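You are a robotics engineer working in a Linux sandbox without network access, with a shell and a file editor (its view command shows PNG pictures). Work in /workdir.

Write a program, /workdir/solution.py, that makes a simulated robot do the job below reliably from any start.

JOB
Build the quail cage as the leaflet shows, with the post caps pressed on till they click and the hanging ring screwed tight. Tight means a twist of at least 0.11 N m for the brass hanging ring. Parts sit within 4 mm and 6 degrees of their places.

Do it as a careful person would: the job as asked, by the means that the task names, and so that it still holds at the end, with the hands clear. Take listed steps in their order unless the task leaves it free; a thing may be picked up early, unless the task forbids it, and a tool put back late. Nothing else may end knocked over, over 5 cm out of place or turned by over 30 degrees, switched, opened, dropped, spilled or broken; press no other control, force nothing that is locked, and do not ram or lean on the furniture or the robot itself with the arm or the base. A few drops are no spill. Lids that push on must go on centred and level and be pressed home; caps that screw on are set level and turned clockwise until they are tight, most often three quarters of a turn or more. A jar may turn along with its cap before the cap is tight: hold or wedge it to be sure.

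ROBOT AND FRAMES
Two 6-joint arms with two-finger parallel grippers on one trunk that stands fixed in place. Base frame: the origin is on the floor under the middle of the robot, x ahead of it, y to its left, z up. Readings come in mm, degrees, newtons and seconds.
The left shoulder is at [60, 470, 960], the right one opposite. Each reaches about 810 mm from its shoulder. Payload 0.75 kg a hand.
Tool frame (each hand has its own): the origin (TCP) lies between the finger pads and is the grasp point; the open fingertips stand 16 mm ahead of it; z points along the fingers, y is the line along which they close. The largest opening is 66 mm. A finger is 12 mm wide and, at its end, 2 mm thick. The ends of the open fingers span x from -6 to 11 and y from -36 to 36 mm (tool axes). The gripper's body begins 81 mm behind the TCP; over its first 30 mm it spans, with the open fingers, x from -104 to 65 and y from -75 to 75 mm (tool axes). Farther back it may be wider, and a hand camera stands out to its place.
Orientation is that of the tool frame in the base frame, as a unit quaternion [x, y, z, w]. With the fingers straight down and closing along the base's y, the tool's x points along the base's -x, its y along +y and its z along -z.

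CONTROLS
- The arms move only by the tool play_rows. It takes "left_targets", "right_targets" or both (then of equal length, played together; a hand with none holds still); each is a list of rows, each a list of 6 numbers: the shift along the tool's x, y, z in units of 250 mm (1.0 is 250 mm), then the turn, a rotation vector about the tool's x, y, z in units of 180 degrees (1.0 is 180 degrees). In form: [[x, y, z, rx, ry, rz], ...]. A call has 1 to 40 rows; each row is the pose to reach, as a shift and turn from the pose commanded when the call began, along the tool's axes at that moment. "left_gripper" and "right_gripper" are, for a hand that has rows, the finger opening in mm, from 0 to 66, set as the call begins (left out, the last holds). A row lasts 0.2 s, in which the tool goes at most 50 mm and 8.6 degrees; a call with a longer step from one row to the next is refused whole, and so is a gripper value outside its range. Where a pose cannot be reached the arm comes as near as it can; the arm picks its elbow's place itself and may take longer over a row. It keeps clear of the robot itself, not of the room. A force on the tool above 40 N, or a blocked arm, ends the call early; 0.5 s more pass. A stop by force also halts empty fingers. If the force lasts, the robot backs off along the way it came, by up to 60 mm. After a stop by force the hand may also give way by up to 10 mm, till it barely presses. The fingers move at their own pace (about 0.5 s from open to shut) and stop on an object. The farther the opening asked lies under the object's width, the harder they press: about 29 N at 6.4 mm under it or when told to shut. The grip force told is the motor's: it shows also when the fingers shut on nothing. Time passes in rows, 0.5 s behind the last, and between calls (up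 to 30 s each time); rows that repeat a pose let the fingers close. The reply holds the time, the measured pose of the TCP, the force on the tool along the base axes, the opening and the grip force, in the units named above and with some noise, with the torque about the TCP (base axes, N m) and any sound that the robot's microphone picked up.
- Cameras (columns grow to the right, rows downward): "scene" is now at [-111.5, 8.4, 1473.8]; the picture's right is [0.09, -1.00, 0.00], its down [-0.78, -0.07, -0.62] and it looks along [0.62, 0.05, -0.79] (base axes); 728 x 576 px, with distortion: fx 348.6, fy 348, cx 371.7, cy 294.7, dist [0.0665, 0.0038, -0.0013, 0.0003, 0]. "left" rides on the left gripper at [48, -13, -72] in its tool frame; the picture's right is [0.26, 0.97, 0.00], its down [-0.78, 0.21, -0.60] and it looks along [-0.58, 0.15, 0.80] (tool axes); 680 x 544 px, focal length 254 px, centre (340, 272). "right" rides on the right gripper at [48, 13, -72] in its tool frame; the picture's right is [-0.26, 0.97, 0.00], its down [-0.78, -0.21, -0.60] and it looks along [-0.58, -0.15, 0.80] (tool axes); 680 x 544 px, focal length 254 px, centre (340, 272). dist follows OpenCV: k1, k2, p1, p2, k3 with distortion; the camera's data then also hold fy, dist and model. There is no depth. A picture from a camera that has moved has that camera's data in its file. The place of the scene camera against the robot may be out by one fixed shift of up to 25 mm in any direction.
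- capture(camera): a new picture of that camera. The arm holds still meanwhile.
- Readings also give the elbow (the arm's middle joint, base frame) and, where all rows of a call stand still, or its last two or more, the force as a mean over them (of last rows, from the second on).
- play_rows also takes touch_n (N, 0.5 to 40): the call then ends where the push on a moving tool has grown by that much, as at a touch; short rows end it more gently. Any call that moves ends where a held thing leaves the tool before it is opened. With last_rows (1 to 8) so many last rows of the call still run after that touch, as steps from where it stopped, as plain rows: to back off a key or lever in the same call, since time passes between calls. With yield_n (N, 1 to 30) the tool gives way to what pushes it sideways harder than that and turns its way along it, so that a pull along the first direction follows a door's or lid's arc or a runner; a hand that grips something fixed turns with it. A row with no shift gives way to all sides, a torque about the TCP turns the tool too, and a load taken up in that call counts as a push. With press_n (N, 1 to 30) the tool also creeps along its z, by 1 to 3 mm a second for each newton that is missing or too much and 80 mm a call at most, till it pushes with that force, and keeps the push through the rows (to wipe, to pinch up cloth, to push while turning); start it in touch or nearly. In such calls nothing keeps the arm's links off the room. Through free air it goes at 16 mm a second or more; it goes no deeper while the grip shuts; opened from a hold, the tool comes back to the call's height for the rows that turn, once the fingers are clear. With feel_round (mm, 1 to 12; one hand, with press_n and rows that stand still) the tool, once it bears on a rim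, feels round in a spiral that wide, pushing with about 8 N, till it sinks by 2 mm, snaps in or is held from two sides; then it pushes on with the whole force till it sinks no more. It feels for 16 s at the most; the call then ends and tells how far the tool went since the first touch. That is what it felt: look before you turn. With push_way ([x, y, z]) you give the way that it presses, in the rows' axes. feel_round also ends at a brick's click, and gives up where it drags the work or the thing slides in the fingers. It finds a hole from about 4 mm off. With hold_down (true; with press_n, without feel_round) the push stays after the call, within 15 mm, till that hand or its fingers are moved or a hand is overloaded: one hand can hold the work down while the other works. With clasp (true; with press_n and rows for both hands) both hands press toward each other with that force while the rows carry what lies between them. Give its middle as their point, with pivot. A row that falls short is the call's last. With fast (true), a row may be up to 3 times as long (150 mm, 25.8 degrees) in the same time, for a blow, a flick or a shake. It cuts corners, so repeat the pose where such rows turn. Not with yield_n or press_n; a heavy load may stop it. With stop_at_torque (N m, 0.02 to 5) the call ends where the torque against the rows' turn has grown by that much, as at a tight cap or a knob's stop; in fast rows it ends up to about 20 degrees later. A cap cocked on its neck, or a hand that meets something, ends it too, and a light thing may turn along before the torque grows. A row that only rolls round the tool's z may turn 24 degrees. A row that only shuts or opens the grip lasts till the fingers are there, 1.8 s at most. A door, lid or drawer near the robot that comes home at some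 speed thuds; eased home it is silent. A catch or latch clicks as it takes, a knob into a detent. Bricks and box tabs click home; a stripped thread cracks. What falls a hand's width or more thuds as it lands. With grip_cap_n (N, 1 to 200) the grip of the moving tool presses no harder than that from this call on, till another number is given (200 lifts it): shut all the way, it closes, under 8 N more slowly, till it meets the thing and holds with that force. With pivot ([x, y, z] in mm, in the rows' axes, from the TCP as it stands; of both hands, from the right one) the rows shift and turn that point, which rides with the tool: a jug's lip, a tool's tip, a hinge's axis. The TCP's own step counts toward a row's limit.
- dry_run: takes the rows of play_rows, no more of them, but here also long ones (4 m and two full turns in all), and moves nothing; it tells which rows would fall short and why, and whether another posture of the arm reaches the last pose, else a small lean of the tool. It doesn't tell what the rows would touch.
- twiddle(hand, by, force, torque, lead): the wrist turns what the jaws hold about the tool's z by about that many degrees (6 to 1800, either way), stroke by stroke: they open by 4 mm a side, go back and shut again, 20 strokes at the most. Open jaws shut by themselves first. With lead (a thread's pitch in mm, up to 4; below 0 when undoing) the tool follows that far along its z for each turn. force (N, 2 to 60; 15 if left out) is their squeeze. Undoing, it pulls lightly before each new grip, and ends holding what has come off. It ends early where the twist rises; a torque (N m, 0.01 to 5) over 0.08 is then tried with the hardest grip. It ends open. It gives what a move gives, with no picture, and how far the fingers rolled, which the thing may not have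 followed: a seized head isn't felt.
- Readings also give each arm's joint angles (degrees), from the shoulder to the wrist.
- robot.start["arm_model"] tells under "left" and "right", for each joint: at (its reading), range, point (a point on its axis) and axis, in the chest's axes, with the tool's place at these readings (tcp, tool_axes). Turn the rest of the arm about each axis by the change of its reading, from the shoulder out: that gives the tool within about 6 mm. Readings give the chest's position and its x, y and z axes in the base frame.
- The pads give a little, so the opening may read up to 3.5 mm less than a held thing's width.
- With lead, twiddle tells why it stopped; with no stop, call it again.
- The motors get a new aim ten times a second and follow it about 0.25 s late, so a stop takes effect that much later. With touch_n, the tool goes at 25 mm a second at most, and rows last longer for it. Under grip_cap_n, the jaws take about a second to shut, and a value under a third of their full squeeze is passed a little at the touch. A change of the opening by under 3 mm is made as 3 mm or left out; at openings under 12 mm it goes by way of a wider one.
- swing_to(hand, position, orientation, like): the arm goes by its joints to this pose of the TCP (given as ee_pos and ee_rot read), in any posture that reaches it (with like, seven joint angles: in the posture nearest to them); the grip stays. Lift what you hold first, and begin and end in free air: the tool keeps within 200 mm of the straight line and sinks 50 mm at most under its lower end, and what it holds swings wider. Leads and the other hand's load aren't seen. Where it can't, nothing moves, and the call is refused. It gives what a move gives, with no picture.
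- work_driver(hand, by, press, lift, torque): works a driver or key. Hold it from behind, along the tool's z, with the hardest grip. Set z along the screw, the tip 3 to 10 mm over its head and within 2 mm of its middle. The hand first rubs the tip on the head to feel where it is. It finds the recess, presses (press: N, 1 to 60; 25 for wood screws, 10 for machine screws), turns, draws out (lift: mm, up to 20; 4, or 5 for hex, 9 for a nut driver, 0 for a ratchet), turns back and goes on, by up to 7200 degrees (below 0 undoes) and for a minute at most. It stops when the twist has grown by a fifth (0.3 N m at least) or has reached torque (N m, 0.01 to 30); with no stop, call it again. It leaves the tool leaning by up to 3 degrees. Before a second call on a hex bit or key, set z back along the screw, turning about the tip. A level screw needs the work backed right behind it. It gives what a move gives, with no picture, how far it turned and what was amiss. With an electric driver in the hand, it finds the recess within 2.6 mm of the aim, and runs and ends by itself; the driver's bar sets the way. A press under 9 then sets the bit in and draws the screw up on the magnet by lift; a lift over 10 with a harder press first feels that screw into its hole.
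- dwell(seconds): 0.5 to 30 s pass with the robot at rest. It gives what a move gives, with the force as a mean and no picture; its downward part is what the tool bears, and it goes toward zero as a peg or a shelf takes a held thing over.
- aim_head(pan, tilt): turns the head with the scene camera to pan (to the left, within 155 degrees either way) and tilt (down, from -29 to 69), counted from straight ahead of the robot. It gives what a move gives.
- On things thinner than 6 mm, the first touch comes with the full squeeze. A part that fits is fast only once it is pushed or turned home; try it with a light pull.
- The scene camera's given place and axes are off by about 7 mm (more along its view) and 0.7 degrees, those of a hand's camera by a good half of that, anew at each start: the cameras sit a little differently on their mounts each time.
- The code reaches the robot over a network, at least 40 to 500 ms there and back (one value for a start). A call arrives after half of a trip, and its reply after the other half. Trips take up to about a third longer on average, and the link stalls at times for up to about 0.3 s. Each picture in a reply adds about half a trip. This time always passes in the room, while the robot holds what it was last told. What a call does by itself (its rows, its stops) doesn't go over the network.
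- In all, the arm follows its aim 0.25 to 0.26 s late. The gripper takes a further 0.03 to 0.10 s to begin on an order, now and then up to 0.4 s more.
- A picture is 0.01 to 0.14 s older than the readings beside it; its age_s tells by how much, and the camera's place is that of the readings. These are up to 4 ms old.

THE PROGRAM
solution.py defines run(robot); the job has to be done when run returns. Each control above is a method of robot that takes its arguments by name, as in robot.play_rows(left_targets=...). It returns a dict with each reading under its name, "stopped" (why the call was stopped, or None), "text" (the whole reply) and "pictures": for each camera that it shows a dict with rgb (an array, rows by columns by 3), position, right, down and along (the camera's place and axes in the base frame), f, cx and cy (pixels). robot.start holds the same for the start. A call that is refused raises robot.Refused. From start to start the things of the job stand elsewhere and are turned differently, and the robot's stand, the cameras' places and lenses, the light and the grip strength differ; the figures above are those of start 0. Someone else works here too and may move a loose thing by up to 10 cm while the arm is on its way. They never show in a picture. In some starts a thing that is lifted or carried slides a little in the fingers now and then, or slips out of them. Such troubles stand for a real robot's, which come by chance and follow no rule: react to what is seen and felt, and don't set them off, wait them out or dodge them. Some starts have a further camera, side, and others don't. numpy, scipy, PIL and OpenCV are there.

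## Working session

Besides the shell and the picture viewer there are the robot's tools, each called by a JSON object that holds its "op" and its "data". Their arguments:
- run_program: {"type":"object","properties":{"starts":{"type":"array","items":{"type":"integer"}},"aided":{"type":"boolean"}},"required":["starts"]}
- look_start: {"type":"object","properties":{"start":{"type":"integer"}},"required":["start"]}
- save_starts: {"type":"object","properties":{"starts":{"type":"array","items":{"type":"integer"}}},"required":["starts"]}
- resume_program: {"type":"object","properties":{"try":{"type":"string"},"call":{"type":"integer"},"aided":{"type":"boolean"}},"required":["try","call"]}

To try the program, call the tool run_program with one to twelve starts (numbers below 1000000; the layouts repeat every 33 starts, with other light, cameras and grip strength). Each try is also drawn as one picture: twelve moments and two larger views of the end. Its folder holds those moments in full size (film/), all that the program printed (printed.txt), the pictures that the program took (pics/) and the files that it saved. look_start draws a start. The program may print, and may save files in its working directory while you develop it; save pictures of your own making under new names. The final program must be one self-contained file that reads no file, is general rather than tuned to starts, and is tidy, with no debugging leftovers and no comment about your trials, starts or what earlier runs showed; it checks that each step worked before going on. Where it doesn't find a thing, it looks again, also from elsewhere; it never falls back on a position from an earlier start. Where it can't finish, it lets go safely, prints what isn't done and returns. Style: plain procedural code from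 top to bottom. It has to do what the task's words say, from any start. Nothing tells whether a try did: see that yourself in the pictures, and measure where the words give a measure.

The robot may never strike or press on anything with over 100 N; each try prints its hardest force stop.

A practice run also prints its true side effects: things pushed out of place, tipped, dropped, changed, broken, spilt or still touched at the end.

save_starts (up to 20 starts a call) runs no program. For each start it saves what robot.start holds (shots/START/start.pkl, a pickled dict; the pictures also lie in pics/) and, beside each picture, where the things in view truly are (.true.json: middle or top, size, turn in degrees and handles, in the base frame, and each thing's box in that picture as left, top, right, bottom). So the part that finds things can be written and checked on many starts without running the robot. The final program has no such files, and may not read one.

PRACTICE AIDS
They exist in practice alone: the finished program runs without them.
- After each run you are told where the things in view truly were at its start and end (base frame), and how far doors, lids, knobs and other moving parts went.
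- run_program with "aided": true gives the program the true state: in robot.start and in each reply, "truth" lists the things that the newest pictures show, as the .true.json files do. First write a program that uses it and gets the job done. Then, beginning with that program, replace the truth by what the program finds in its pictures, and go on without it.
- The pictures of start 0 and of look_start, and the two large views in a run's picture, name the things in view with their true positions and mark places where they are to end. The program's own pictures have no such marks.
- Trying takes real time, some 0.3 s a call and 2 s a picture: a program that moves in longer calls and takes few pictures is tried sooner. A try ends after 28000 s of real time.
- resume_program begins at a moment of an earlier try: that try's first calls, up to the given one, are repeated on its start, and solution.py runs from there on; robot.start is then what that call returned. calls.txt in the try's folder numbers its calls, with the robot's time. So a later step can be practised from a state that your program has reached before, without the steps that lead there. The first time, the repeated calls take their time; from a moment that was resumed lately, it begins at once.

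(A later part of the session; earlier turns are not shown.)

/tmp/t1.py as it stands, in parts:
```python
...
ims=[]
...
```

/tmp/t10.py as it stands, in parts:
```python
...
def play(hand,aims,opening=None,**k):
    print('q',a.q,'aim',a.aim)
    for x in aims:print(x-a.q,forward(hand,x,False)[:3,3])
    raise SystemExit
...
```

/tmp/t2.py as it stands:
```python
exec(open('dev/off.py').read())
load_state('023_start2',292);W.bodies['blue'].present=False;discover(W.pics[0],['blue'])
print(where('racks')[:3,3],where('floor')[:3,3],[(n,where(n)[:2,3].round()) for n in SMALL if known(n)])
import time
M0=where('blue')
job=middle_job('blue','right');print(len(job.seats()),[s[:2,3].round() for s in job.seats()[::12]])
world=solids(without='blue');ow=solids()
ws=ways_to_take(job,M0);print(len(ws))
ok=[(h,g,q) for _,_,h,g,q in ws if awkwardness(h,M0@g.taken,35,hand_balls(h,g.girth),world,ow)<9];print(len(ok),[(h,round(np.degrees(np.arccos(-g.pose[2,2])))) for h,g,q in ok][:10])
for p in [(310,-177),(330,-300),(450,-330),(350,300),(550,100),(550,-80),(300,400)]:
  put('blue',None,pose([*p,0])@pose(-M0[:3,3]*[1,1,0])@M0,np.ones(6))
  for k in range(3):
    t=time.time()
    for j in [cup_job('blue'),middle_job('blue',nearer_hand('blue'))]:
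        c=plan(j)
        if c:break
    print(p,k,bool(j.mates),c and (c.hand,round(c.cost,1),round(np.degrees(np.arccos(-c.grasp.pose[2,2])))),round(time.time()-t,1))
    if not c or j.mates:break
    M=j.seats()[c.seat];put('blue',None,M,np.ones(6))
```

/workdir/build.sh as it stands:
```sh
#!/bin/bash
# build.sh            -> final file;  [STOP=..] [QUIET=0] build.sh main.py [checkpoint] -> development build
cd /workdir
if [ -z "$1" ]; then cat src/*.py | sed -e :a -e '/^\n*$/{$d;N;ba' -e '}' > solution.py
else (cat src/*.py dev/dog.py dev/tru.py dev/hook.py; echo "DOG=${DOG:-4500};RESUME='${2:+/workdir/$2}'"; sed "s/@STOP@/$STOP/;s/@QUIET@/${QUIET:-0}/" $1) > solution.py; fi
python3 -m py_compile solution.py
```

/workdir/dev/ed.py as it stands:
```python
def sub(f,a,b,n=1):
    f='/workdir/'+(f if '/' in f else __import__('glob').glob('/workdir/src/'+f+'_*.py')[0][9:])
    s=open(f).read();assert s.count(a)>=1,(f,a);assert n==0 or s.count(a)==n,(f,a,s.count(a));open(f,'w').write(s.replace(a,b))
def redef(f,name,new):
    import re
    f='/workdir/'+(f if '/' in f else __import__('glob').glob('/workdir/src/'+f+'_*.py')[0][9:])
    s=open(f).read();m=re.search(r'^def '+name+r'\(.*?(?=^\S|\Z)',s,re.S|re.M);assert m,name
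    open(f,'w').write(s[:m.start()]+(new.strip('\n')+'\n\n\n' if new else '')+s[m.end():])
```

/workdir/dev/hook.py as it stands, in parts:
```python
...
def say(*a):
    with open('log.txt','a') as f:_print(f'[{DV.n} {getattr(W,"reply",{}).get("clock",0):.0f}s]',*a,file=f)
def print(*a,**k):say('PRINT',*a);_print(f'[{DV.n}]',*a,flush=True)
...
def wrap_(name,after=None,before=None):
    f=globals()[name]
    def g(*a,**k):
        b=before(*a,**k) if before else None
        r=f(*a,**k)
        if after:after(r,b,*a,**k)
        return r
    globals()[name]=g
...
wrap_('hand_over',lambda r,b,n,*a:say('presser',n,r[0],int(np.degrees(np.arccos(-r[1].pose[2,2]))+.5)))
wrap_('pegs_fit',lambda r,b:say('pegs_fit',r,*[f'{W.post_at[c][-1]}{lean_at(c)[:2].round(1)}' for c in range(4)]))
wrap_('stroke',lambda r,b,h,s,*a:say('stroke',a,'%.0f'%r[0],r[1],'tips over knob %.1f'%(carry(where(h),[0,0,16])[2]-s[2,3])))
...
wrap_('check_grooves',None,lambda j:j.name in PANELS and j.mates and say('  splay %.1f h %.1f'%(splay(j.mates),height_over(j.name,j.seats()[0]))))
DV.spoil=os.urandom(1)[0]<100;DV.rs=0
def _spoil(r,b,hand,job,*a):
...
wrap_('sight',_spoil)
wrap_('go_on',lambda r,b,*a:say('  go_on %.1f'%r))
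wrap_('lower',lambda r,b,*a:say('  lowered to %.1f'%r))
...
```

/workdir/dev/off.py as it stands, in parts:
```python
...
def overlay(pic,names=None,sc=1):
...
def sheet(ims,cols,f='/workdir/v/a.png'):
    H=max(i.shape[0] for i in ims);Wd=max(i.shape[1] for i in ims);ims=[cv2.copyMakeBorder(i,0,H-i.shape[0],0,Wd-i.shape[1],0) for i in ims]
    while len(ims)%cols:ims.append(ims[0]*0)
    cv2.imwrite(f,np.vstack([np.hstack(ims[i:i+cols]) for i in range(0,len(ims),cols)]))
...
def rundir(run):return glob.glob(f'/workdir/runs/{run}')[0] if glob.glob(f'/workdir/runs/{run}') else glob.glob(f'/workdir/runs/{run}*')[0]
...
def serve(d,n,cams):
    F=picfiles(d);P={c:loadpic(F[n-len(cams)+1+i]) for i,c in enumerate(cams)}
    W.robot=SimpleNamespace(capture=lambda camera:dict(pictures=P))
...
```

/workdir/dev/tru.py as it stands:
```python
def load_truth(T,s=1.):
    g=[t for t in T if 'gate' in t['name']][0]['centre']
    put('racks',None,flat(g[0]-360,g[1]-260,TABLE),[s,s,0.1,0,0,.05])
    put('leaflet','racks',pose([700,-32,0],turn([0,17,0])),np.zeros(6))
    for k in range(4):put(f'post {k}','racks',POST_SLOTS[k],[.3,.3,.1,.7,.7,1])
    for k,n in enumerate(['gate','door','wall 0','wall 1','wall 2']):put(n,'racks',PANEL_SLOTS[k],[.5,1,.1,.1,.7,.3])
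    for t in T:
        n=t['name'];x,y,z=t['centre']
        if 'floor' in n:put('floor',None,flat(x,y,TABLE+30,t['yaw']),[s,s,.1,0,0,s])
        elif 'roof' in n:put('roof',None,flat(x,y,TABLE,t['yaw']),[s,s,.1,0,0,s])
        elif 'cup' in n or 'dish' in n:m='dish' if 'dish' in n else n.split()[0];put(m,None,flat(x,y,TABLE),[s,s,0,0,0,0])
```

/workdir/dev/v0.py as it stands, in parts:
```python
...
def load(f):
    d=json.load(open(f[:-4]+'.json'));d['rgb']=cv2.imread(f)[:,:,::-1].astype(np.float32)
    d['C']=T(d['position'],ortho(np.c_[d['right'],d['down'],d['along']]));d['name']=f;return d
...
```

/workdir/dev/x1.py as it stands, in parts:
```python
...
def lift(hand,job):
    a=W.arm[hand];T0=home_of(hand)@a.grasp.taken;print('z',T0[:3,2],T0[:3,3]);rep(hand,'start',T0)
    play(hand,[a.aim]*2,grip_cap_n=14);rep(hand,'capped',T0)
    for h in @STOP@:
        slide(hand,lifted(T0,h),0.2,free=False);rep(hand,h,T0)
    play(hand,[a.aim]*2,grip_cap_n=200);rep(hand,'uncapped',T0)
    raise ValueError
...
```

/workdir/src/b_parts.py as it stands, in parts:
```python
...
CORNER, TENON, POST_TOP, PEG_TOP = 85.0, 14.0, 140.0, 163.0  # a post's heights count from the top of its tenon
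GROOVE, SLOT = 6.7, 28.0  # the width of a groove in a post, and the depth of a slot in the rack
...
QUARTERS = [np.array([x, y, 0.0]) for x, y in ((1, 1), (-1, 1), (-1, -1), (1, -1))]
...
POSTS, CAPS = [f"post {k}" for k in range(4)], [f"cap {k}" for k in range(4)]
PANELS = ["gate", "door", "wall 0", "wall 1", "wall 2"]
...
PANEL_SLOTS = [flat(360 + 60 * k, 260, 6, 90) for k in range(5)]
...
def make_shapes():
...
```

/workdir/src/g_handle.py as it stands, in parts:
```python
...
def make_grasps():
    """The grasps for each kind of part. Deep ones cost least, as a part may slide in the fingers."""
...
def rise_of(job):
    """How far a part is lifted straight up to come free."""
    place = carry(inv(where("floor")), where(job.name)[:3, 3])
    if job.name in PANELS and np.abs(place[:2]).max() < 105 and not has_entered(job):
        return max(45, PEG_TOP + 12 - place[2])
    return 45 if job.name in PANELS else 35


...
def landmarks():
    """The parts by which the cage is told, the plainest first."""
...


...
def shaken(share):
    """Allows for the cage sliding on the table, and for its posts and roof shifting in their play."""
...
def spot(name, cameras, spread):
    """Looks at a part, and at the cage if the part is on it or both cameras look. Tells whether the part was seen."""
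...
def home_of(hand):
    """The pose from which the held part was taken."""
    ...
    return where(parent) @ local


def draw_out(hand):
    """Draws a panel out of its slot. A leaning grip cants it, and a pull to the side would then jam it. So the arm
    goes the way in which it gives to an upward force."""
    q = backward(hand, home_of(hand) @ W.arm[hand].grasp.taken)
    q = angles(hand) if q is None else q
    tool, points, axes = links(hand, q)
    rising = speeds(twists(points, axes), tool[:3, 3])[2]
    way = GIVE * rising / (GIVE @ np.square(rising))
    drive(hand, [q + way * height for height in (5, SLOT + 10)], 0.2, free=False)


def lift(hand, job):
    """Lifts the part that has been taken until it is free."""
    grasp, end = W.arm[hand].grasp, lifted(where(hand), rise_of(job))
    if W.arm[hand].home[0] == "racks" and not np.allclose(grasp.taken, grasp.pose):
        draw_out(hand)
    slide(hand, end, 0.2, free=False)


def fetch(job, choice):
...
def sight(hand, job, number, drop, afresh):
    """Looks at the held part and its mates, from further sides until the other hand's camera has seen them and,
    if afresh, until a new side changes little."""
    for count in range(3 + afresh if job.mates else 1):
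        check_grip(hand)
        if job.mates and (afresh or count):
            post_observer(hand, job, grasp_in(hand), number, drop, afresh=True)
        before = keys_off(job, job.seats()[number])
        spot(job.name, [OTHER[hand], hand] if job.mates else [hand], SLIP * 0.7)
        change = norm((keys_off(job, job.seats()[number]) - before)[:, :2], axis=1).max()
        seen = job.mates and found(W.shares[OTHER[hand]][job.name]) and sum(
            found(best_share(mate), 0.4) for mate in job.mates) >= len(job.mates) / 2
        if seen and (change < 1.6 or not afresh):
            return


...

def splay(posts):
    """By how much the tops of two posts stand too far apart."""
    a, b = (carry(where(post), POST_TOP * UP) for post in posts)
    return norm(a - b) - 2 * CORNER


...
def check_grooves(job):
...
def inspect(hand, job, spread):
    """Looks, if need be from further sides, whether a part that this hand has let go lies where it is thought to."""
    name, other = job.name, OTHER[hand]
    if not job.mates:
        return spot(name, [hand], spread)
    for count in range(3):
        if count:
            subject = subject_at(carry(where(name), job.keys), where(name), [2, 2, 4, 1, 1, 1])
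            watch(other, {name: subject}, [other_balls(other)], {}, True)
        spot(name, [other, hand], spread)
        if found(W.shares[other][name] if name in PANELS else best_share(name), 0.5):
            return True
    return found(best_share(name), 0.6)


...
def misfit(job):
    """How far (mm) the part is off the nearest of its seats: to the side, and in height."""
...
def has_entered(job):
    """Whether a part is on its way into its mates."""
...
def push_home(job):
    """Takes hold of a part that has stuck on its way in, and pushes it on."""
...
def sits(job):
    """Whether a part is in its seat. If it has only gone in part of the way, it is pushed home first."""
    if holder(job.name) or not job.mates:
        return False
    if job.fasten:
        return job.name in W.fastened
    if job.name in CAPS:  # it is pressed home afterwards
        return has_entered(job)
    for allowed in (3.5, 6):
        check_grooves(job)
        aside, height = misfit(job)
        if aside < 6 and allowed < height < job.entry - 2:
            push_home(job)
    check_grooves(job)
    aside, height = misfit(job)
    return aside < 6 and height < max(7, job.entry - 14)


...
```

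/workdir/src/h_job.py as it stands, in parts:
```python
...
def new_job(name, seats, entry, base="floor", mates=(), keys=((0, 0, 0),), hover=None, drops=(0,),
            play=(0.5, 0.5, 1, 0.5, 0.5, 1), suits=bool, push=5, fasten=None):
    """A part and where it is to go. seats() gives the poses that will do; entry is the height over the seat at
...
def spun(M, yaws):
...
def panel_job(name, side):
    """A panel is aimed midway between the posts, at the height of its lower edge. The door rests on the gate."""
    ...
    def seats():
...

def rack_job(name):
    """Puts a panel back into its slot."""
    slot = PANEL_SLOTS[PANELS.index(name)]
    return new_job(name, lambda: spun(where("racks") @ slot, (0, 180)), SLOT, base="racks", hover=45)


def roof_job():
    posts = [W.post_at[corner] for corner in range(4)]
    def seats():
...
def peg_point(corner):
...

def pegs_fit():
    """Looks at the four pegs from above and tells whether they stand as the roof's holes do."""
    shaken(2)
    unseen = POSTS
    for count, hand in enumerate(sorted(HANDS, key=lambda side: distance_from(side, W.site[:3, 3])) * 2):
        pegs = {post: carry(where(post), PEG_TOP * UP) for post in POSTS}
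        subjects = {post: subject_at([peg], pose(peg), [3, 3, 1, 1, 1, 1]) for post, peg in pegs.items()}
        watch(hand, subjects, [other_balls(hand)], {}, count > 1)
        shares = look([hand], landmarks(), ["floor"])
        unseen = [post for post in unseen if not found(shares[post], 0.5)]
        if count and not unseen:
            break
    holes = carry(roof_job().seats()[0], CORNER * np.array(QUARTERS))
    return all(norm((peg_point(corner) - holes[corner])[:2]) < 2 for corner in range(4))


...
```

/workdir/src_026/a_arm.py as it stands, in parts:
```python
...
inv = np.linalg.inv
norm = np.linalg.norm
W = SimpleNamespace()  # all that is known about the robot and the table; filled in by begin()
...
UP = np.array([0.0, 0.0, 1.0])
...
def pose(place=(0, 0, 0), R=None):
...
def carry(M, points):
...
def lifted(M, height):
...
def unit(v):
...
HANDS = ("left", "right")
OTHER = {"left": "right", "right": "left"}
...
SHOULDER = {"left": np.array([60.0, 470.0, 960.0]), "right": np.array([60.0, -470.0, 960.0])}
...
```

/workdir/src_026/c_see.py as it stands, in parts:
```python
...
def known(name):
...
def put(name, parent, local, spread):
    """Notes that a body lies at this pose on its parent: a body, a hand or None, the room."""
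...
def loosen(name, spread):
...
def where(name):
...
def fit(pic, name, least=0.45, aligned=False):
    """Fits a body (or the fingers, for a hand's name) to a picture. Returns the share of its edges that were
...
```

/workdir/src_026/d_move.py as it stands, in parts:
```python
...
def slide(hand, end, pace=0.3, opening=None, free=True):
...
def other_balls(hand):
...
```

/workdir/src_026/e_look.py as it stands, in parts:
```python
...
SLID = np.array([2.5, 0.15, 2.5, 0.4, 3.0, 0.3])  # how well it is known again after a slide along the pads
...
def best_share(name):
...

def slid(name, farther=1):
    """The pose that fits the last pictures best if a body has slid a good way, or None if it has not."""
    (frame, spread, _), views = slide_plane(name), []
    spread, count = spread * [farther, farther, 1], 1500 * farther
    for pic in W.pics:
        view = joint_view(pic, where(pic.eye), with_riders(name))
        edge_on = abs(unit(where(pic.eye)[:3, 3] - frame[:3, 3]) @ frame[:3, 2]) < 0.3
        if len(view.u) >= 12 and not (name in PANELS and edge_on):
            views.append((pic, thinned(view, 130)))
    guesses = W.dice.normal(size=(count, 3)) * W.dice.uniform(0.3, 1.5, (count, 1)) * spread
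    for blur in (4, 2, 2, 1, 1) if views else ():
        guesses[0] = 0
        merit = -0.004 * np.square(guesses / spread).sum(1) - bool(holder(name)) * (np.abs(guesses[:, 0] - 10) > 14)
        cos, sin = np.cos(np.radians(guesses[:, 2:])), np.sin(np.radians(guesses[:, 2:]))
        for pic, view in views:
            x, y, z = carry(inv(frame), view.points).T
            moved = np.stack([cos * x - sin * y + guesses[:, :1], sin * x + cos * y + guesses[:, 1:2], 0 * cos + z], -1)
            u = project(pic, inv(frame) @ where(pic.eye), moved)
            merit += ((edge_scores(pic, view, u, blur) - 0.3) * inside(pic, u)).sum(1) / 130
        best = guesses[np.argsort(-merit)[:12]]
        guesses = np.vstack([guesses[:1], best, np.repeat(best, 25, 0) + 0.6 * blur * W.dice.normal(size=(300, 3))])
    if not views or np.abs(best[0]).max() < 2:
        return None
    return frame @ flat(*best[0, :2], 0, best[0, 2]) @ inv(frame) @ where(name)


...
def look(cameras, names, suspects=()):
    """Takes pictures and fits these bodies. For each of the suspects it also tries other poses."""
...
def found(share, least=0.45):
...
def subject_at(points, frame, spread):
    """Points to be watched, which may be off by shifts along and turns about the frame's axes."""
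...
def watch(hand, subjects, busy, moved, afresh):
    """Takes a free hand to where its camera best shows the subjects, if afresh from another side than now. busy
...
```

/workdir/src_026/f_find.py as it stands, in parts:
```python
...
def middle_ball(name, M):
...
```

```bash
cd /workdir; cat > /tmp/e1.py <<'E'
exec(open('dev/ed.py').read())
sub('e','''def slid(name, farther=1):''','''def faces(camera, name):
    """Whether a camera is placed to tell how a body lies. A panel that is seen edge on may have slid unseen."""
    M = where(name)
    return name not in PANELS or abs(unit(where(camera + " eye")[:3, 3] - middle_ball(name, M)[0, :3]) @ M[:3, 1]) > 0.27


def slid(name, farther=1):''')
sub('e','''        edge_on = abs(unit(where(pic.eye)[:3, 3] - frame[:3, 3]) @ frame[:3, 2]) < 0.3
        if len(view.u) >= 12 and not (name in PANELS and edge_on):
''','''        if len(view.u) >= 12 and faces(pic.camera, name):
''')
sub('g','''        if seen and (change < 1.6 or not afresh):''','''        if seen and faces(OTHER[hand], job.name) and (change < 1.6 or not afresh):''')
sub('g','''        if found(W.shares[other][name] if name in PANELS else best_share(name), 0.5):''','''        if found(W.shares[other][name] if name in PANELS else best_share(name), 0.5) and faces(other, name):''')
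redef('g','draw_out','''def draw_out(hand):
    """Draws a panel out of its slot. A hard grip that leans would cant and jam it, so it is held lightly till then."""
    arm = W.arm[hand]
    start = home_of(hand) @ arm.grasp.taken
    play(hand, [arm.aim] * 2, grip_cap_n=12)
    try:
        for height in (15, 30, 45):
            slide(hand, lifted(start, height), 0.2, free=False)
    finally:
        play(hand, [arm.aim] * 2, grip_cap_n=200)
    put(arm.held, hand, inv(where(hand)) @ lifted(where(arm.held), -5), 1.5 * SLID + 0.3)
''')
redef('g','lift','''def lift(hand, job):
    """Lifts the part that has been taken until it is free."""
    grasp, rise = W.arm[hand].grasp, rise_of(job)
    if W.arm[hand].home[0] == "racks" and not np.allclose(grasp.taken, grasp.pose):
        draw_out(hand)
        rise = 8
    slide(hand, lifted(where(hand), rise), 0.2, free=False)
''')
redef('h','rack_job','''def rack_job(name):
    """Puts a panel back into a vacant slot."""
    others = [where(panel) for panel in PANELS if panel != name and known(panel)]
    slots = [where("racks") @ slot for slot in PANEL_SLOTS]
    slots = [slot for slot in slots if all(norm((M - slot)[:3, 3]) > 30 for M in others)]
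    return new_job(name, lambda: [M for slot in slots for M in spun(slot, (0, 180))], SLOT, base="racks", hover=45)
''')
E
python3 /tmp/e1.py; grep -n "PANEL_SLOTS" src/*.py; grep -n "def middle_ball" -A8 src/*.py; cat src/f_find.py | sed -n 120,216p; cat dev/ed.py
```

```text
src/b_parts.py:26:PANEL_SLOTS = [flat(360 + 60 * k, 260, 6, 90) for k in range(5)]
src/b_parts.py:162:    blocks = [((slot[0, 3] + x, 260 + y, 20), (6, 18, SLOT), "rack") for slot in PANEL_SLOTS for x in (-7, 7)
src/f_find.py:136:    for name, slot in zip(POSTS + PANELS, POST_SLOTS + PANEL_SLOTS):
src/h_job.py:289:    slots = [where("racks") @ slot for slot in PANEL_SLOTS]
src/f_find.py:119:def middle_ball(name, M):
src/f_find.py-120-    points = W.shapes[kind(name)].hull
src/f_find.py-121-    return np.array([[*carry(M, (points.min(0) + points.max(0)) / 2), 2]])
src/f_find.py-122-
src/f_find.py-123-
src/f_find.py-124-def vacant(name, M):
src/f_find.py-125-    """Whether no known thing lies where this part is thought to be."""
src/f_find.py-126-    ball = middle_ball(name, M)
src/f_find.py-127-    return gaps(solids(), ball)[0] > 0 and all(
    points = W.shapes[kind(name)].hull
    return np.array([[*carry(M, (points.min(0) + points.max(0)) / 2), 2]])


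def vacant(name, M):
    """Whether no known thing lies where this part is thought to be."""
    ball = middle_ball(name, M)
    return gaps(solids(), ball)[0] > 0 and all(
        norm((middle_ball(other, where(other)) - ball)[0, :2]) > (breadth(name) + breadth(other)) / 3
        for other in SMALL if known(other) and name in SMALL)


def find_racks(pic):
    """Finds the racks, with the posts and panels on them, in a picture of the scene camera."""
    put("racks", None, flat(25, 40, TABLE), np.zeros(6))
    put("leaflet", "racks", pose([700, -32, 0], turn([0, 17, 0])), np.zeros(6))
    for name, slot in zip(POSTS + PANELS, POST_SLOTS + PANEL_SLOTS):
        put(name, "racks", slot, [0.4, 0.4, 0.1, 0.8, 0.8, 1.2] if name in POSTS else [0.6, 1.2, 0.1, 0.1, 1, 0.4])
    C, names = where(pic.eye), ["racks"] + POSTS + PANELS
    for shifts, blur in ((shifts_within(120, 220, 7), 2), (shifts_within(14, 14, 2), 1)):
        score, shift = best_shift(pic, C, joint_view(pic, C, names), shifts, blur, 300)
        put("racks", None, pose(shift) @ where("racks"), [40, 40, 0.1, 0, 0, 0.1])
    return score > 0.25 and found(fit(pic, "racks", 0.4), 0.4)


def cells_seen(pic, C, cells):
    u, near = project(pic, C, cells), norm(cells - C[:3, 3], axis=1) < 430
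    k = np.clip(u, 0, pic.size - 1).astype(int)
    return near & inside(pic, u, 25) & ((cells - C[:3, 3]) @ C[:3, 2] > 60) & ~covered(pic, C)[k[:, 1], k[:, 0]]


def in_full_view(pic, name):
    C, hull = where(pic.eye), carry(where(name), W.shapes[kind(name)].hull)
    clear = first_hits(C[:3, 3], hull, solids(without=name), arm_balls_seen(pic.camera))[0]
    distance = norm(hull - C[:3, 3], axis=1)
    return (inside(pic, project(pic, C, hull), 15) & (clear > distance) & (distance < 380)).mean() > 0.9


def go_over(hands, cells, weight):
    """Takes one of these hands to where its camera sees most of the weighted cells, and returns that hand."""
    world, options = solids(), []
    for hand in hands:
        arm, other, now = W.arm[hand], other_balls(hand), angles(hand)
        chance = weight * (norm(cells - SHOULDER[hand], axis=1) < 800) + 1e-9
        for cell in W.dice.choice(cells, 10, p=chance / chance.sum()):
            for q in viewpoints(hand, cell, world, other, (220, 390), (45, 88), 3):
                worth = weight[cells_seen(arm.lens, forward(hand, q) @ arm.mount, cells)].sum()
                options.append((worth / (1 + np.abs(q - now).sum() / 600 + 0.5 * strain(q)), hand, q))
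    for _, hand, q in sorted(options, key=lambda option: -option[0])[:8]:
        path = route(hand, q, 66)
        if path is not None:
            drive(hand, path, opening=66)
            return hand
    raise Trouble("no way to a view of the table")


def revisit(name):
    """Looks for a lost part where it has rested on the cage, or was to rest."""
    for parent, local in W.rests.get(name, ()):
        if "floor" in family_line(parent) and not known(name):
            put(name, parent, local, np.ones(6))
            point = where(name)[:3, 3]
            hand = min(HANDS, key=lambda side: (bool(W.arm[side].held), norm(point - SHOULDER[side])))
            watch(hand, {name: subject_at([point], where(name), [2, 2, 4, 1, 1, 1])}, [other_balls(hand)], {}, True)
            W.bodies[name].present = False
            look([hand], landmarks(), ["floor"])
            discover(W.pics[0], [name])


def hunt(names, hints=(), first=()):
    """Looks over the table until these parts are found, first near the hints and first with the hands first."""
    for name in missing(names):
        revisit(name)
    cells = carry(where("racks"), shifts_within(*np.ptp(TABLE_TOP, axis=0) / 2, 16) + [*TABLE_TOP.mean(0), 12])
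    cells = cells[gaps(solids(), np.c_[cells, np.full(len(cells), 5)]) > 0]
    fresh, liked, hints = np.ones(len(cells)), np.ones(len(cells)), list(hints)
    for count in range(len(first) + 12):
        if not missing(names) and count >= len(first):
            return
        for hint in hints:
            liked = np.maximum(liked, 40 * np.exp(-0.5 * (norm((cells - hint)[:, :2], axis=1) / 30) ** 2))
        free = [hand for hand in HANDS if not W.arm[hand].held]
        hand = go_over(first[count:count + 1] or free, cells, fresh * liked)
        parts = [name for name in PARTS if known(name) and family_line(name)[-1] not in HANDS]
        shares, pic = look([hand], parts), W.pics[0]
        hints = []
        if unsure(hand) < 8:
            for name in set(names) & set(parts) - set(POSTS + PANELS):
                if shares[name] is not None and not found(shares[name]):
                    loosen(name, 2 * NUDGE)
                    W.bodies[name].present = found(fit(pic, name)) or not in_full_view(pic, name)
            hints = discover(pic, names)
            fresh[cells_seen(pic, where(pic.eye), cells)] *= 0.08
    if missing(names):
        raise Trouble("not found: " + ", ".join(missing(names)))


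def sub(f,a,b,n=1):
    f='/workdir/'+(f if '/' in f else __import__('glob').glob('/workdir/src/'+f+'_*.py')[0][9:])
    s=open(f).read();assert s.count(a)>=1,(f,a);assert n==0 or s.count(a)==n,(f,a,s.count(a));open(f,'w').write(s.replace(a,b))
def redef(f,name,new):
    import re
    f='/workdir/'+(f if '/' in f else __import__('glob').glob('/workdir/src/'+f+'_*.py')[0][9:])
    s=open(f).read();m=re.search(r'^def '+name+r'\(.*?(?=^\S|\Z)',s,re.S|re.M);assert m,name
    open(f,'w').write(s[:m.start()]+(new.strip('\n')+'\n\n\n' if new else '')+s[m.end():])
```

```bash
cd /workdir; cat > /tmp/e2.py <<'E'
exec(open('dev/ed.py').read())
sub('g','lifted(where(arm.held), -5), 1.5 * SLID + 0.3)','where(arm.held) @ pose([0, 0, -5]), 1.5 * SLID + 0.3)')
E
python3 /tmp/e2.py; cat > /tmp/t9.py <<'E'
exec(open('dev/off.py').read())
for n in (884,888,894):
    d=rundir('026_start106');n,st,cams,names,sus=pickle.load(open(f'{d}/st_{n}.pkl','rb'));vars(W).update(st);W.shapes=make_shapes();W.grasps=make_grasps()
    serve(d,n,cams);job=panel_job('gate','front');shaken(1)
    r=spot('gate',cams,np.multiply(job.play,.5))
    print(n,faces('right','gate'),r,{k:v and round(v,2) for k,v in W.shares['right'].items()},misfit(job),splay(job.mates))
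    if n==884:ims=[]
    ims.append(overlay(W.pics[0]))
sheet(ims,3)
E
timeout 300 python3 /tmp/t9.py
```

```text
884 True True {'racks': np.float64(0.89), 'dish': None, 'blue': None, 'yellow': None, 'post 0': None, 'post 1': None, 'post 2': None, 'post 3': None, 'floor': None, 'gate': None} (np.float64(2.509827305670814), np.float64(0.3140689617927137)) 0.6021370809631321
888 True True {'racks': np.float64(0.62), 'dish': np.float64(0.98), 'blue': np.float64(0.7), 'yellow': np.float64(1.0), 'post 0': np.float64(0.8), 'post 1': np.float64(0.62), 'post 2': np.float64(0.21), 'post 3': np.float64(0.52), 'floor': np.float64(0.35), 'gate': np.float64(0.8)} (np.float64(2.477516303238237), np.float64(20.342596242638024)) 3.7322625839600505
894 False True {'racks': np.float64(0.8), 'dish': np.float64(1.0), 'blue': np.float64(0.63), 'yellow': np.float64(1.0), 'post 0': np.float64(0.76), 'post 1': None, 'post 2': np.float64(0.23), 'post 3': np.float64(0.52), 'floor': np.float64(0.63), 'gate': np.float64(0.55)} (np.float64(4.178671773041375), np.float64(8.313005214206896)) 12.903582917429304
```

View /workdir/v/a.png

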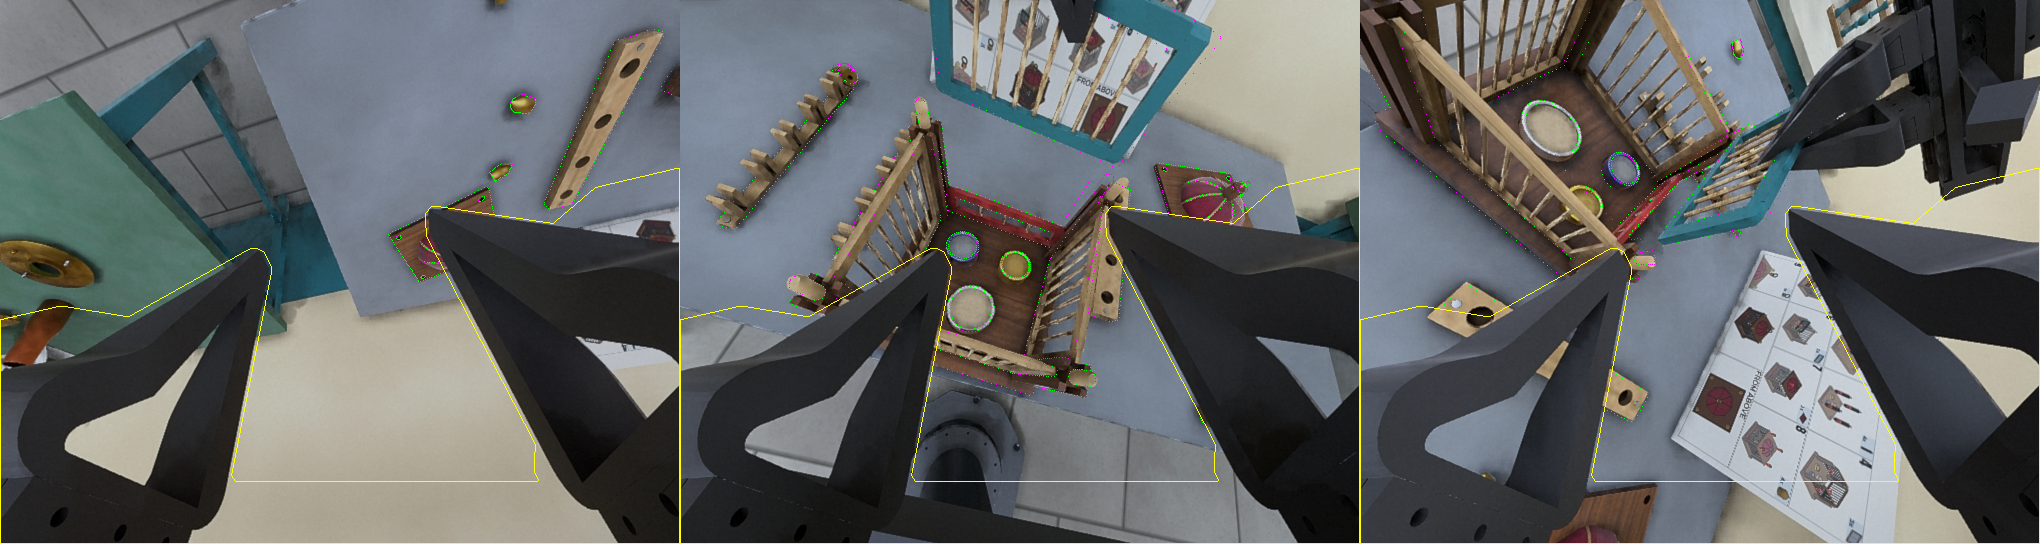

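```bash
cd /workdir; cat > /tmp/e3.py <<'E'
exec(open('dev/ed.py').read())
redef('h','pegs_fit','''def pegs_fit():
    """Looks whether the four pegs stand as the roof's holes do."""
    view_pegs()
    holes = carry(roof_job().seats()[0], CORNER * np.array(QUARTERS))
    return all(norm((peg_point(corner) - holes[corner])[:2]) < 2 for corner in range(4))
''')
sub('g','''def splay(posts):''','''def view_pegs():
    """Looks at the four pegs from above till each has been seen. One that is not where it was may lean far."""
    shaken(2)
    unseen = POSTS
    for count, hand in enumerate(sorted(HANDS, key=lambda side: norm(SHOULDER[side] - W.site[:3, 3])) * 2):
        pegs = {post: carry(where(post), PEG_TOP * UP) for post in POSTS}
        subjects = {post: subject_at([peg], pose(peg), [3, 3, 1, 1, 1, 1]) for post, peg in pegs.items()}
        watch(hand, subjects, [other_balls(hand)], {}, count > 1)
        shares = look([hand], landmarks(), ["floor"])
        for post in unseen:
            if shares[post] is not None and not found(shares[post]):
                loosen(post, [0, 0, 0, 1.6, 1.6, 0])
                shares[post] = fit(W.pics[0], post, aligned=True)
        unseen = [post for post in unseen if not found(shares[post], 0.5)]
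        if count and not unseen:
            return


def splay(posts):''')
sub('g','''    for allowed in (3.5, 6):
        check_grooves(job)
        aside, height = misfit(job)
        if aside < 6 and allowed < height < job.entry - 2:
            push_home(job)
''','''    for allowed in (3.5, 6):
        if job.name in PANELS and has_entered(job) and misfit(job)[1] > 6:
            view_pegs()
        check_grooves(job)
        aside, height = misfit(job)
        if aside < 6 and allowed < height < job.entry - 2:
            push_home(job)
''')
E
python3 /tmp/e3.py; cat >> /tmp/t9.py <<'E'
E
cat > /tmp/t9.py <<'E'
exec(open('dev/off.py').read())
for n in (888,894,868,856):
  for seed in range(3):
    d=rundir('026_start106');n,st,cams,names,sus=pickle.load(open(f'{d}/st_{n}.pkl','rb'));vars(W).update(st);W.shapes=make_shapes();W.grasps=make_grasps();W.dice=np.random.default_rng(seed)
    serve(d,n-1,cams[:1]);job=panel_job('gate','front');shaken(2)
    shares=look(cams[:1],landmarks(),['floor']);a=splay(job.mates);s0=[shares[p] and round(shares[p],2) for p in POSTS]
    for post in POSTS:
            if shares[post] is not None and not found(shares[post]):
                loosen(post, [0, 0, 0, 1.6, 1.6, 0])
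                shares[post] = fit(W.pics[0], post, aligned=True)
    print(n,[float(x or -1) for x in s0],round(a,1),[float(round(shares[p] or -1,2)) for p in POSTS],round(splay(job.mates),1))
E
timeout 300 python3 /tmp/t9.py; sed -n 1,85p dev/hook.py | cut -c1-260; cat dev/t2.py
```

```text
888 [0.83, 0.71, 0.87, 0.53] 17.1 [0.83, 0.71, 0.87, 0.53] 17.1
888 [0.83, 0.71, 0.86, 0.53] 17.1 [0.83, 0.71, 0.86, 0.53] 17.1
888 [0.83, 0.69, 0.85, 0.53] 17.1 [0.83, 0.69, 0.85, 0.53] 17.1
894 [0.76, -1.0, 0.84, 0.52] 18.6 [0.76, -1.0, 0.84, 0.52] 18.6
894 [0.78, -1.0, 0.84, 0.52] 18.9 [0.78, -1.0, 0.84, 0.52] 18.9
894 [0.75, -1.0, 0.84, 0.52] 18.0 [0.75, -1.0, 0.84, 0.52] 18.0
868 [0.8, 0.57, 0.44, 0.47] 1.2 [0.8, 0.57, 0.44, 0.47] 1.2
868 [0.8, 0.57, 0.44, 0.47] 1.2 [0.8, 0.57, 0.44, 0.47] 1.2
868 [0.8, 0.57, 0.42, 0.47] 1.2 [0.8, 0.57, 0.44, 0.47] 1.2
856 [0.68, 0.44, 0.48, 0.63] 0.9 [0.68, 0.46, 0.48, 0.63] 0.9
856 [0.69, 0.44, 0.45, 0.63] -3.0 [0.69, 0.46, 0.45, 0.63] -3.0
856 [0.65, 0.44, 0.46, 0.63] 1.0 [0.65, 0.46, 0.46, 0.63] 1.0
# ---- development instrumentation (never in the final file)
import pickle,time,traceback,os
np.set_printoptions(precision=2,suppress=True,linewidth=200)
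DV=SimpleNamespace(n=0,log=[],truth={},last={},t0=time.time(),quiet=False)
class Proxy:
    def __init__(s,r):s.r=r;s.start=r.start;s.Refused=r.Refused
    def __getattr__(s,k):
        def f(**a):
            r=getattr(s.r,k)(**a);DV.n+=1
            if r.get('truth'):
                DV.truth=r['truth']
                for t in DV.truth:
                    if sum(w in t['name'] for w in('floor','cup','dish','gate','door','roof','ring')):
                        o=DV.last.get(t['name']);DV.last[t['name']]=t
                        if o and (norm(np.subtract(o['centre'],t['centre']))>6 or abs(wrap(o['yaw']-t['yaw']))>6) and not any(a.held and TN[kind(a.held)] in t['name'] for a in W.arm.values()):say('MOVED',t['name'],o['centre'],o['yaw'],t['centre'],t['yaw'])
            if r.get('stopped'):say('STOPPED',k,r['stopped'])
            t=r.get('text','')
            for w in('heard','click','thud','crack','sound'):
                if w in t:say('SOUND',[l for l in t.split('\n') if w in l]);break
            return r
        return f
_print=print
def say(*a):
    with open('log.txt','a') as f:_print(f'[{DV.n} {getattr(W,"reply",{}).get("clock",0):.0f}s]',*a,file=f)
def print(*a,**k):say('PRINT',*a);_print(f'[{DV.n}]',*a,flush=True)
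def off6(M,G):return np.r_[(M-G)[:3,3],turn_of(M[:3,:3]@G[:3,:3].T)].round(1)
def wrap_(name,after=None,before=None):
    f=globals()[name]
    def g(*a,**k):
        b=before(*a,**k) if before else None
        r=f(*a,**k)
        if after:after(r,b,*a,**k)
        return r
    globals()[name]=g
def overlay(pic,names=None,sc=1):
    im=cv2.resize(np.clip(pic.rgb,0,255).astype(np.uint8)[:,:,::-1],None,fx=sc,fy=sc,interpolation=cv2.INTER_CUBIC);C=where(pic.eye);w=solids();b=arm_balls_seen(pic.camera)
    for n in names or [n for n in W.bodies if known(n)]:
        v=visible_edges(pic,C,n,where(n),w,b)
        if not len(v.u):continue
        o,c=edge_offsets(pic,v,1.)
        for p,ok in zip(v.u,(c>0)&(abs(o)<1)):cv2.circle(im,tuple(int(a) for a in np.rint((p+.5)*sc-.5)),1 if sc>1 else 0,(0,255,0) if ok else (255,0,255),-1)
    return im
def state():return {**{k:v for k,v in vars(W).items() if k not in('robot','shapes','grasps','pics','reply')},'arm':{h:SimpleNamespace(**{**vars(a),'job':None}) for h,a in W.arm.items()}}
def ck(tag):
    pickle.dump((DV.n,state()),open(f'ck_{DV.n}.pkl','wb'));say('CK',tag,'wall %.0f cpu %.0f'%(time.time()-DV.t0,time.process_time()))
TN=dict(floor='floor',roof='roof',dish='dish',blue='blue',yellow='yellow',post='corner post',wall='wall',gate='gate',door='door',cap='cap',ring='ring')
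def tr(names):
    out=[]
    for n in names:
        if not known(n) or len(names)>12:continue
        h=W.shapes[kind(n)].hull;c=carry(where(n),(h.min(0)+h.max(0))/2)
        T=[t for t in DV.truth if TN[kind(n)] in t['name']]
        if T:
            t=min(T,key=lambda t:norm(c-t['centre']))
            if norm(c-t['centre'])<40:out.append(f"{n}{(c-t['centre']).round(1)}t{t['tilt']}/{np.degrees(np.arccos(min(where(n)[2,2],1))):.1f}")
    if out:say('      est-true',*out)
def _look(r,b,cams,names,suspects=()):
    say('look',''.join(c[0] for c in cams),' '.join(f"{k.replace(' ','')}={v*100:.0f}" for k,v in r.items() if v is not None),*[f'{n}:{off6(where(n),M)}' for n,M in b[0].items() if abs(off6(where(n),M)).max()>1.5 and len(names)<12])
    tr(names)
    for i,p in enumerate(W.pics):
        k=DV.n-len(W.pics)+1+i;cv2.imwrite(f'o_{k:04d}.jpg',overlay(p,list(r),2),[1,75])
    open(f'st_{DV.n}.pkl','wb').write(pickle.dumps((DV.n,pickle.loads(b[1]),cams,names,suspects)))
wrap_('shift',lambda r,b,n,*a:say('    try slid',n,off6(where(n),b)),lambda n,*a:where(n))
wrap_('look',_look,lambda cams,names,suspects=():({n:where(n) for n in names},pickle.dumps(state())))
def _disc(r,b,pic,names):
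    new=[n for n in b if known(n)]
    if b:say('  discover',pic.camera,*[f'{n}{where(n)[:3,3].round()}' for n in new],'scans',*DV.scans)
    DV.scans=[]
DV.scans=[]
wrap_('discover',_disc,lambda pic,names:missing(names))
wrap_('scan',lambda r,b,pic,n,s:r[0] and DV.scans.append(f'{n[:3]}{r[0]*100:.0f}'))
def _drive(r,b,hand,path,pace=0,opening=None,free=True):
    a=W.arm[hand];DV.log.append((DV.n,hand,b,a.q.copy(),a.aim.copy(),a.way.copy(),free,a.held,path[-1]-joint_error(hand),W.reply[hand+'_force'],W.reply[hand+'_wrist_torque']))
    if not DV.quiet:say(' ',hand[0],forward(hand,path[-1])[:3,3].round(1),'err',off6(where(hand),forward(hand,path[-1])),'F',W.reply[hand+'_force'],'' if free else 'c')
wrap_('drive',_drive,lambda hand,*a,**k:(W.arm[hand].q.copy(),W.arm[hand].aim.copy()))
wrap_('set_fingers',lambda r,b,h,o:say('  fingers',o,W.arm[h].opening,W.reply[h+'_finger_force']))
wrap_('anchor',lambda r,b,h:say('  anchor',h,W.arm[h].q-W.arm[h].aim))
wrap_('plan',lambda c,b,job,*a:say('plan',job.name,c and (c.hand,float(round(c.cost,2)),'tilt',int(np.degrees(np.arccos(-c.grasp.pose[2,2]))+.5),'w',c.grasp.width,c.grasp.point,'drop',c.drop)))
wrap_('press',lambda r,b,h,t,f:say('  pressed',f,off6(where(h),t),W.reply[h+'_force'],W.arm[h].opening,'clicks',W.clicks))
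wrap_('hand_over',lambda r,b,n,*a:say('presser',n,r[0],int(np.degrees(np.arccos(-r[1].pose[2,2]))+.5)))
wrap_('pegs_fit',lambda r,b:say('pegs_fit',r,*[f'{W.post_at[c][-1]}{lean_at(c)[:2].round(1)}' for c in range(4)]))
wrap_('stroke',lambda r,b,h,s,*a:say('stroke',a,'%.0f'%r[0],r[1],'tips over knob %.1f'%(carry(where(h),[0,0,16])[2]-s[2,3])))
wrap_('grip_anew',None,lambda h:say('GRIP ANEW',W.arm[h].held))
wrap_('roll_to',lambda r,b,h,*a,**k:say('  roll',a,k,r,'q5 %.0f'%W.arm[h].q[5],off6(where(h),b)[:3],W.reply[h+'_wrist_torque'],W.reply[h+'_force']),lambda h,*a,**k:where(h))
wrap_('sits',lambda r,b,j:j.mates and not holder(j.name) and misfit(j)[0]<60 and say('  sits',j.name,r,np.round(misfit(j),1)))
def dev_build(STOP):
    if 'floor' not in W.placed:
        make_room();attempt(draw_floor);W.placed.append('floor')
    if STOP=='floor':return
    if STOP!='ring':
        for name in WELLS:
            if name not in W.placed:attempt(place_cup,name)
    for _ in range(4-len(W.post_at)):attempt(place_post)
    if STOP!='ring':
        for side in list(SIDES)[sum(name in W.placed for name in PANELS):3]:attempt(place_wall,side)
        if STOP=='walls':return
        for name in ("gate","door"):
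            if name not in W.placed:attempt(place_panel,name,"front")
    if 'roof' not in W.placed:attempt(place_roof)
    if STOP=='roof':return
    W.clicks=0
    if STOP!='ring':
        for _ in range(4-len(W.capped)):attempt(place_cap)
    attempt(place_ring)
def dev_run(robot):
    STOP=os.environ.get('STOP','@STOP@');DV.quiet=@QUIET@
    if not RESUME:
        begin(robot);attempt(survey)
        for h in HANDS:say(h,W.x[W.arm[h].offset],W.x[W.bodies[h+' base'].block],W.x[W.bodies[h+' eye'].block])
        say('racks',where('racks')[:2,3],'floor',where('floor')[:2,3],round(yaw_of(where('floor'))),'site',W.site[:2,3],round(yaw_of(W.site)))
    if STOP=='survey':return
    try:dev_build(STOP)
    except Trouble as t:print('STOPPED AS',t);say(traceback.format_exc())
    for hand in sorted(HANDS, key=lambda side: not W.arm[side].held):withdraw(hand)
```

```bash
cd /workdir; cat > /tmp/e4.py <<'E'
exec(open('dev/ed.py').read())
sub('g','''        for post in unseen:
            if shares[post] is not None and not found(shares[post]):
                loosen(post, [0, 0, 0, 1.6, 1.6, 0])
                shares[post] = fit(W.pics[0], post, aligned=True)
''','')
sub('g','"""Looks at the four pegs from above till each has been seen. One that is not where it was may lean far."""','"""Looks at the four pegs from above, with both hands and till each has been seen."""')
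s=open('dev/hook.py').read();a=s.index('DV.spoil=');b=s.index("wrap_('go_on'");open('dev/hook.py','w').write(s[:a]+"wrap_('draw_out',lambda r,b,h:say('  drawn out',W.reply[h+'_force'],W.arm[h].opening,W.reply[h+'_finger_force']))\n"+s[b:])
E
python3 /tmp/e4.py; cat dev/fk.sh; (dev/fk.sh 7 20 > /tmp/fk.log 2>&1 &); sleep 3; STOP=walls QUIET=1 DOG=1500 ./build.sh dev/t2.py runs/026_start107/ck_438.pkl
```

```text
#!/bin/bash
# fk.sh layouts... : dry kinematic runs from the surveyed states; one line each in /tmp/fk/L.out
cd /workdir; mkdir -p /tmp/fk; STOP= QUIET=1 DOG=900; (cat src/*.py dev/dog.py dev/tru.py dev/hook.py; echo "DOG=900;RESUME=''"; sed "s/@STOP@//;s/@QUIET@/1/" dev/t2.py) > /tmp/fk/sol.py
printf "%s\n" "$@" | OMP_NUM_THREADS=1 xargs -P 2 -I{} bash -c 'f=$(python3 -c "exec(open(\"/workdir/dev/lay.py\").read());print(layout_cks()[{}])"); rm -rf /tmp/fk/{}; mkdir -p /tmp/fk/{}; FKDIR=/tmp/fk/{} python3 dev/fake.py {} $f > /tmp/fk/{}.out 2>&1; rm -f /tmp/fk/{}/st_* /tmp/fk/{}/o_*'
```

{"op": "resume_program", "data": {"try": "026_start107", "call": 438, "aided": true}}

```text
start 107: the program ran to its end; ended at 955 s after 122 calls; force stops 0; side effects: none; picture: runs/033_start107/film.png
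truly, at the start (base frame, mm): cage floor middle [587.0, 157.0, 748.0], turned 24.0 degrees; yellow seed cup middle [342.0, 380.0, 749.0], turned -122.0 degrees; blue grit cup middle [392.0, 176.0, 749.0], turned 151.0 degrees; white sand dish middle [385.0, 98.0, 749.0], turned 10.0 degrees; grooved corner post middle [445.0, -40.0, 828.0], turned -90.0 degrees; grooved corner post middle [510.0, -40.0, 828.0], turned -90.0 degrees; grooved corner post middle [575.0, -40.0, 828.0], turned -90.0 degrees; grooved corner post middle [640.0, -40.0, 828.0], turned -90.0 degrees; red feeding gate middle [410.0, 400.0, 762.0], turned -90.0 degrees; teal cage door middle [470.0, 400.0, 785.0], turned -90.0 degrees; barred wall panel middle [530.0, 400.0, 808.0], turned -90.0 degrees; barred wall panel middle [590.0, 400.0, 808.0], turned -90.0 degrees; barred wall panel middle [650.0, 400.0, 808.0], turned -90.0 degrees; domed cage roof middle [581.0, -268.0, 775.0], turned -136.0 degrees; brass post cap middle [324.0, -149.0, 744.0], turned -106.0 degrees; brass post cap middle [388.0, -114.0, 744.0], turned 17.0 degrees
truly, at the end (base frame, mm): cage floor middle [393.0, 110.0, 748.0], turned 0.0 degrees; yellow seed cup middle [358.0, 70.0, 765.0], turned -152.0 degrees; blue grit cup middle [430.0, 70.0, 765.0], turned 150.0 degrees; white sand dish middle [393.0, 145.0, 765.0], turned 18.0 degrees; grooved corner post middle [479.0, 195.0, 839.0], turned -89.0 degrees; grooved corner post middle [309.0, 195.0, 839.0], turned -90.0 degrees; grooved corner post middle [478.0, 25.0, 839.0], turned -90.0 degrees; grooved corner post middle [308.0, 25.0, 839.0], turned -91.0 degrees; red feeding gate middle [410.0, 400.0, 762.0], turned -90.0 degrees; teal cage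 door middle [470.0, 400.0, 785.0], turned -90.0 degrees; barred wall panel middle [308.0, 109.0, 832.0], turned -90.0 degrees; barred wall panel middle [479.0, 109.0, 832.0], turned -90.0 degrees; barred wall panel middle [394.0, 195.0, 832.0], turned -180.0 degrees; domed cage roof middle [581.0, -268.0, 775.0], turned -136.0 degrees; brass post cap middle [324.0, -149.0, 744.0], turned -106.0 degrees; brass post cap middle [575.0, 642.0, 744.0], turned 13.0 degrees
[560] FINISHED
```

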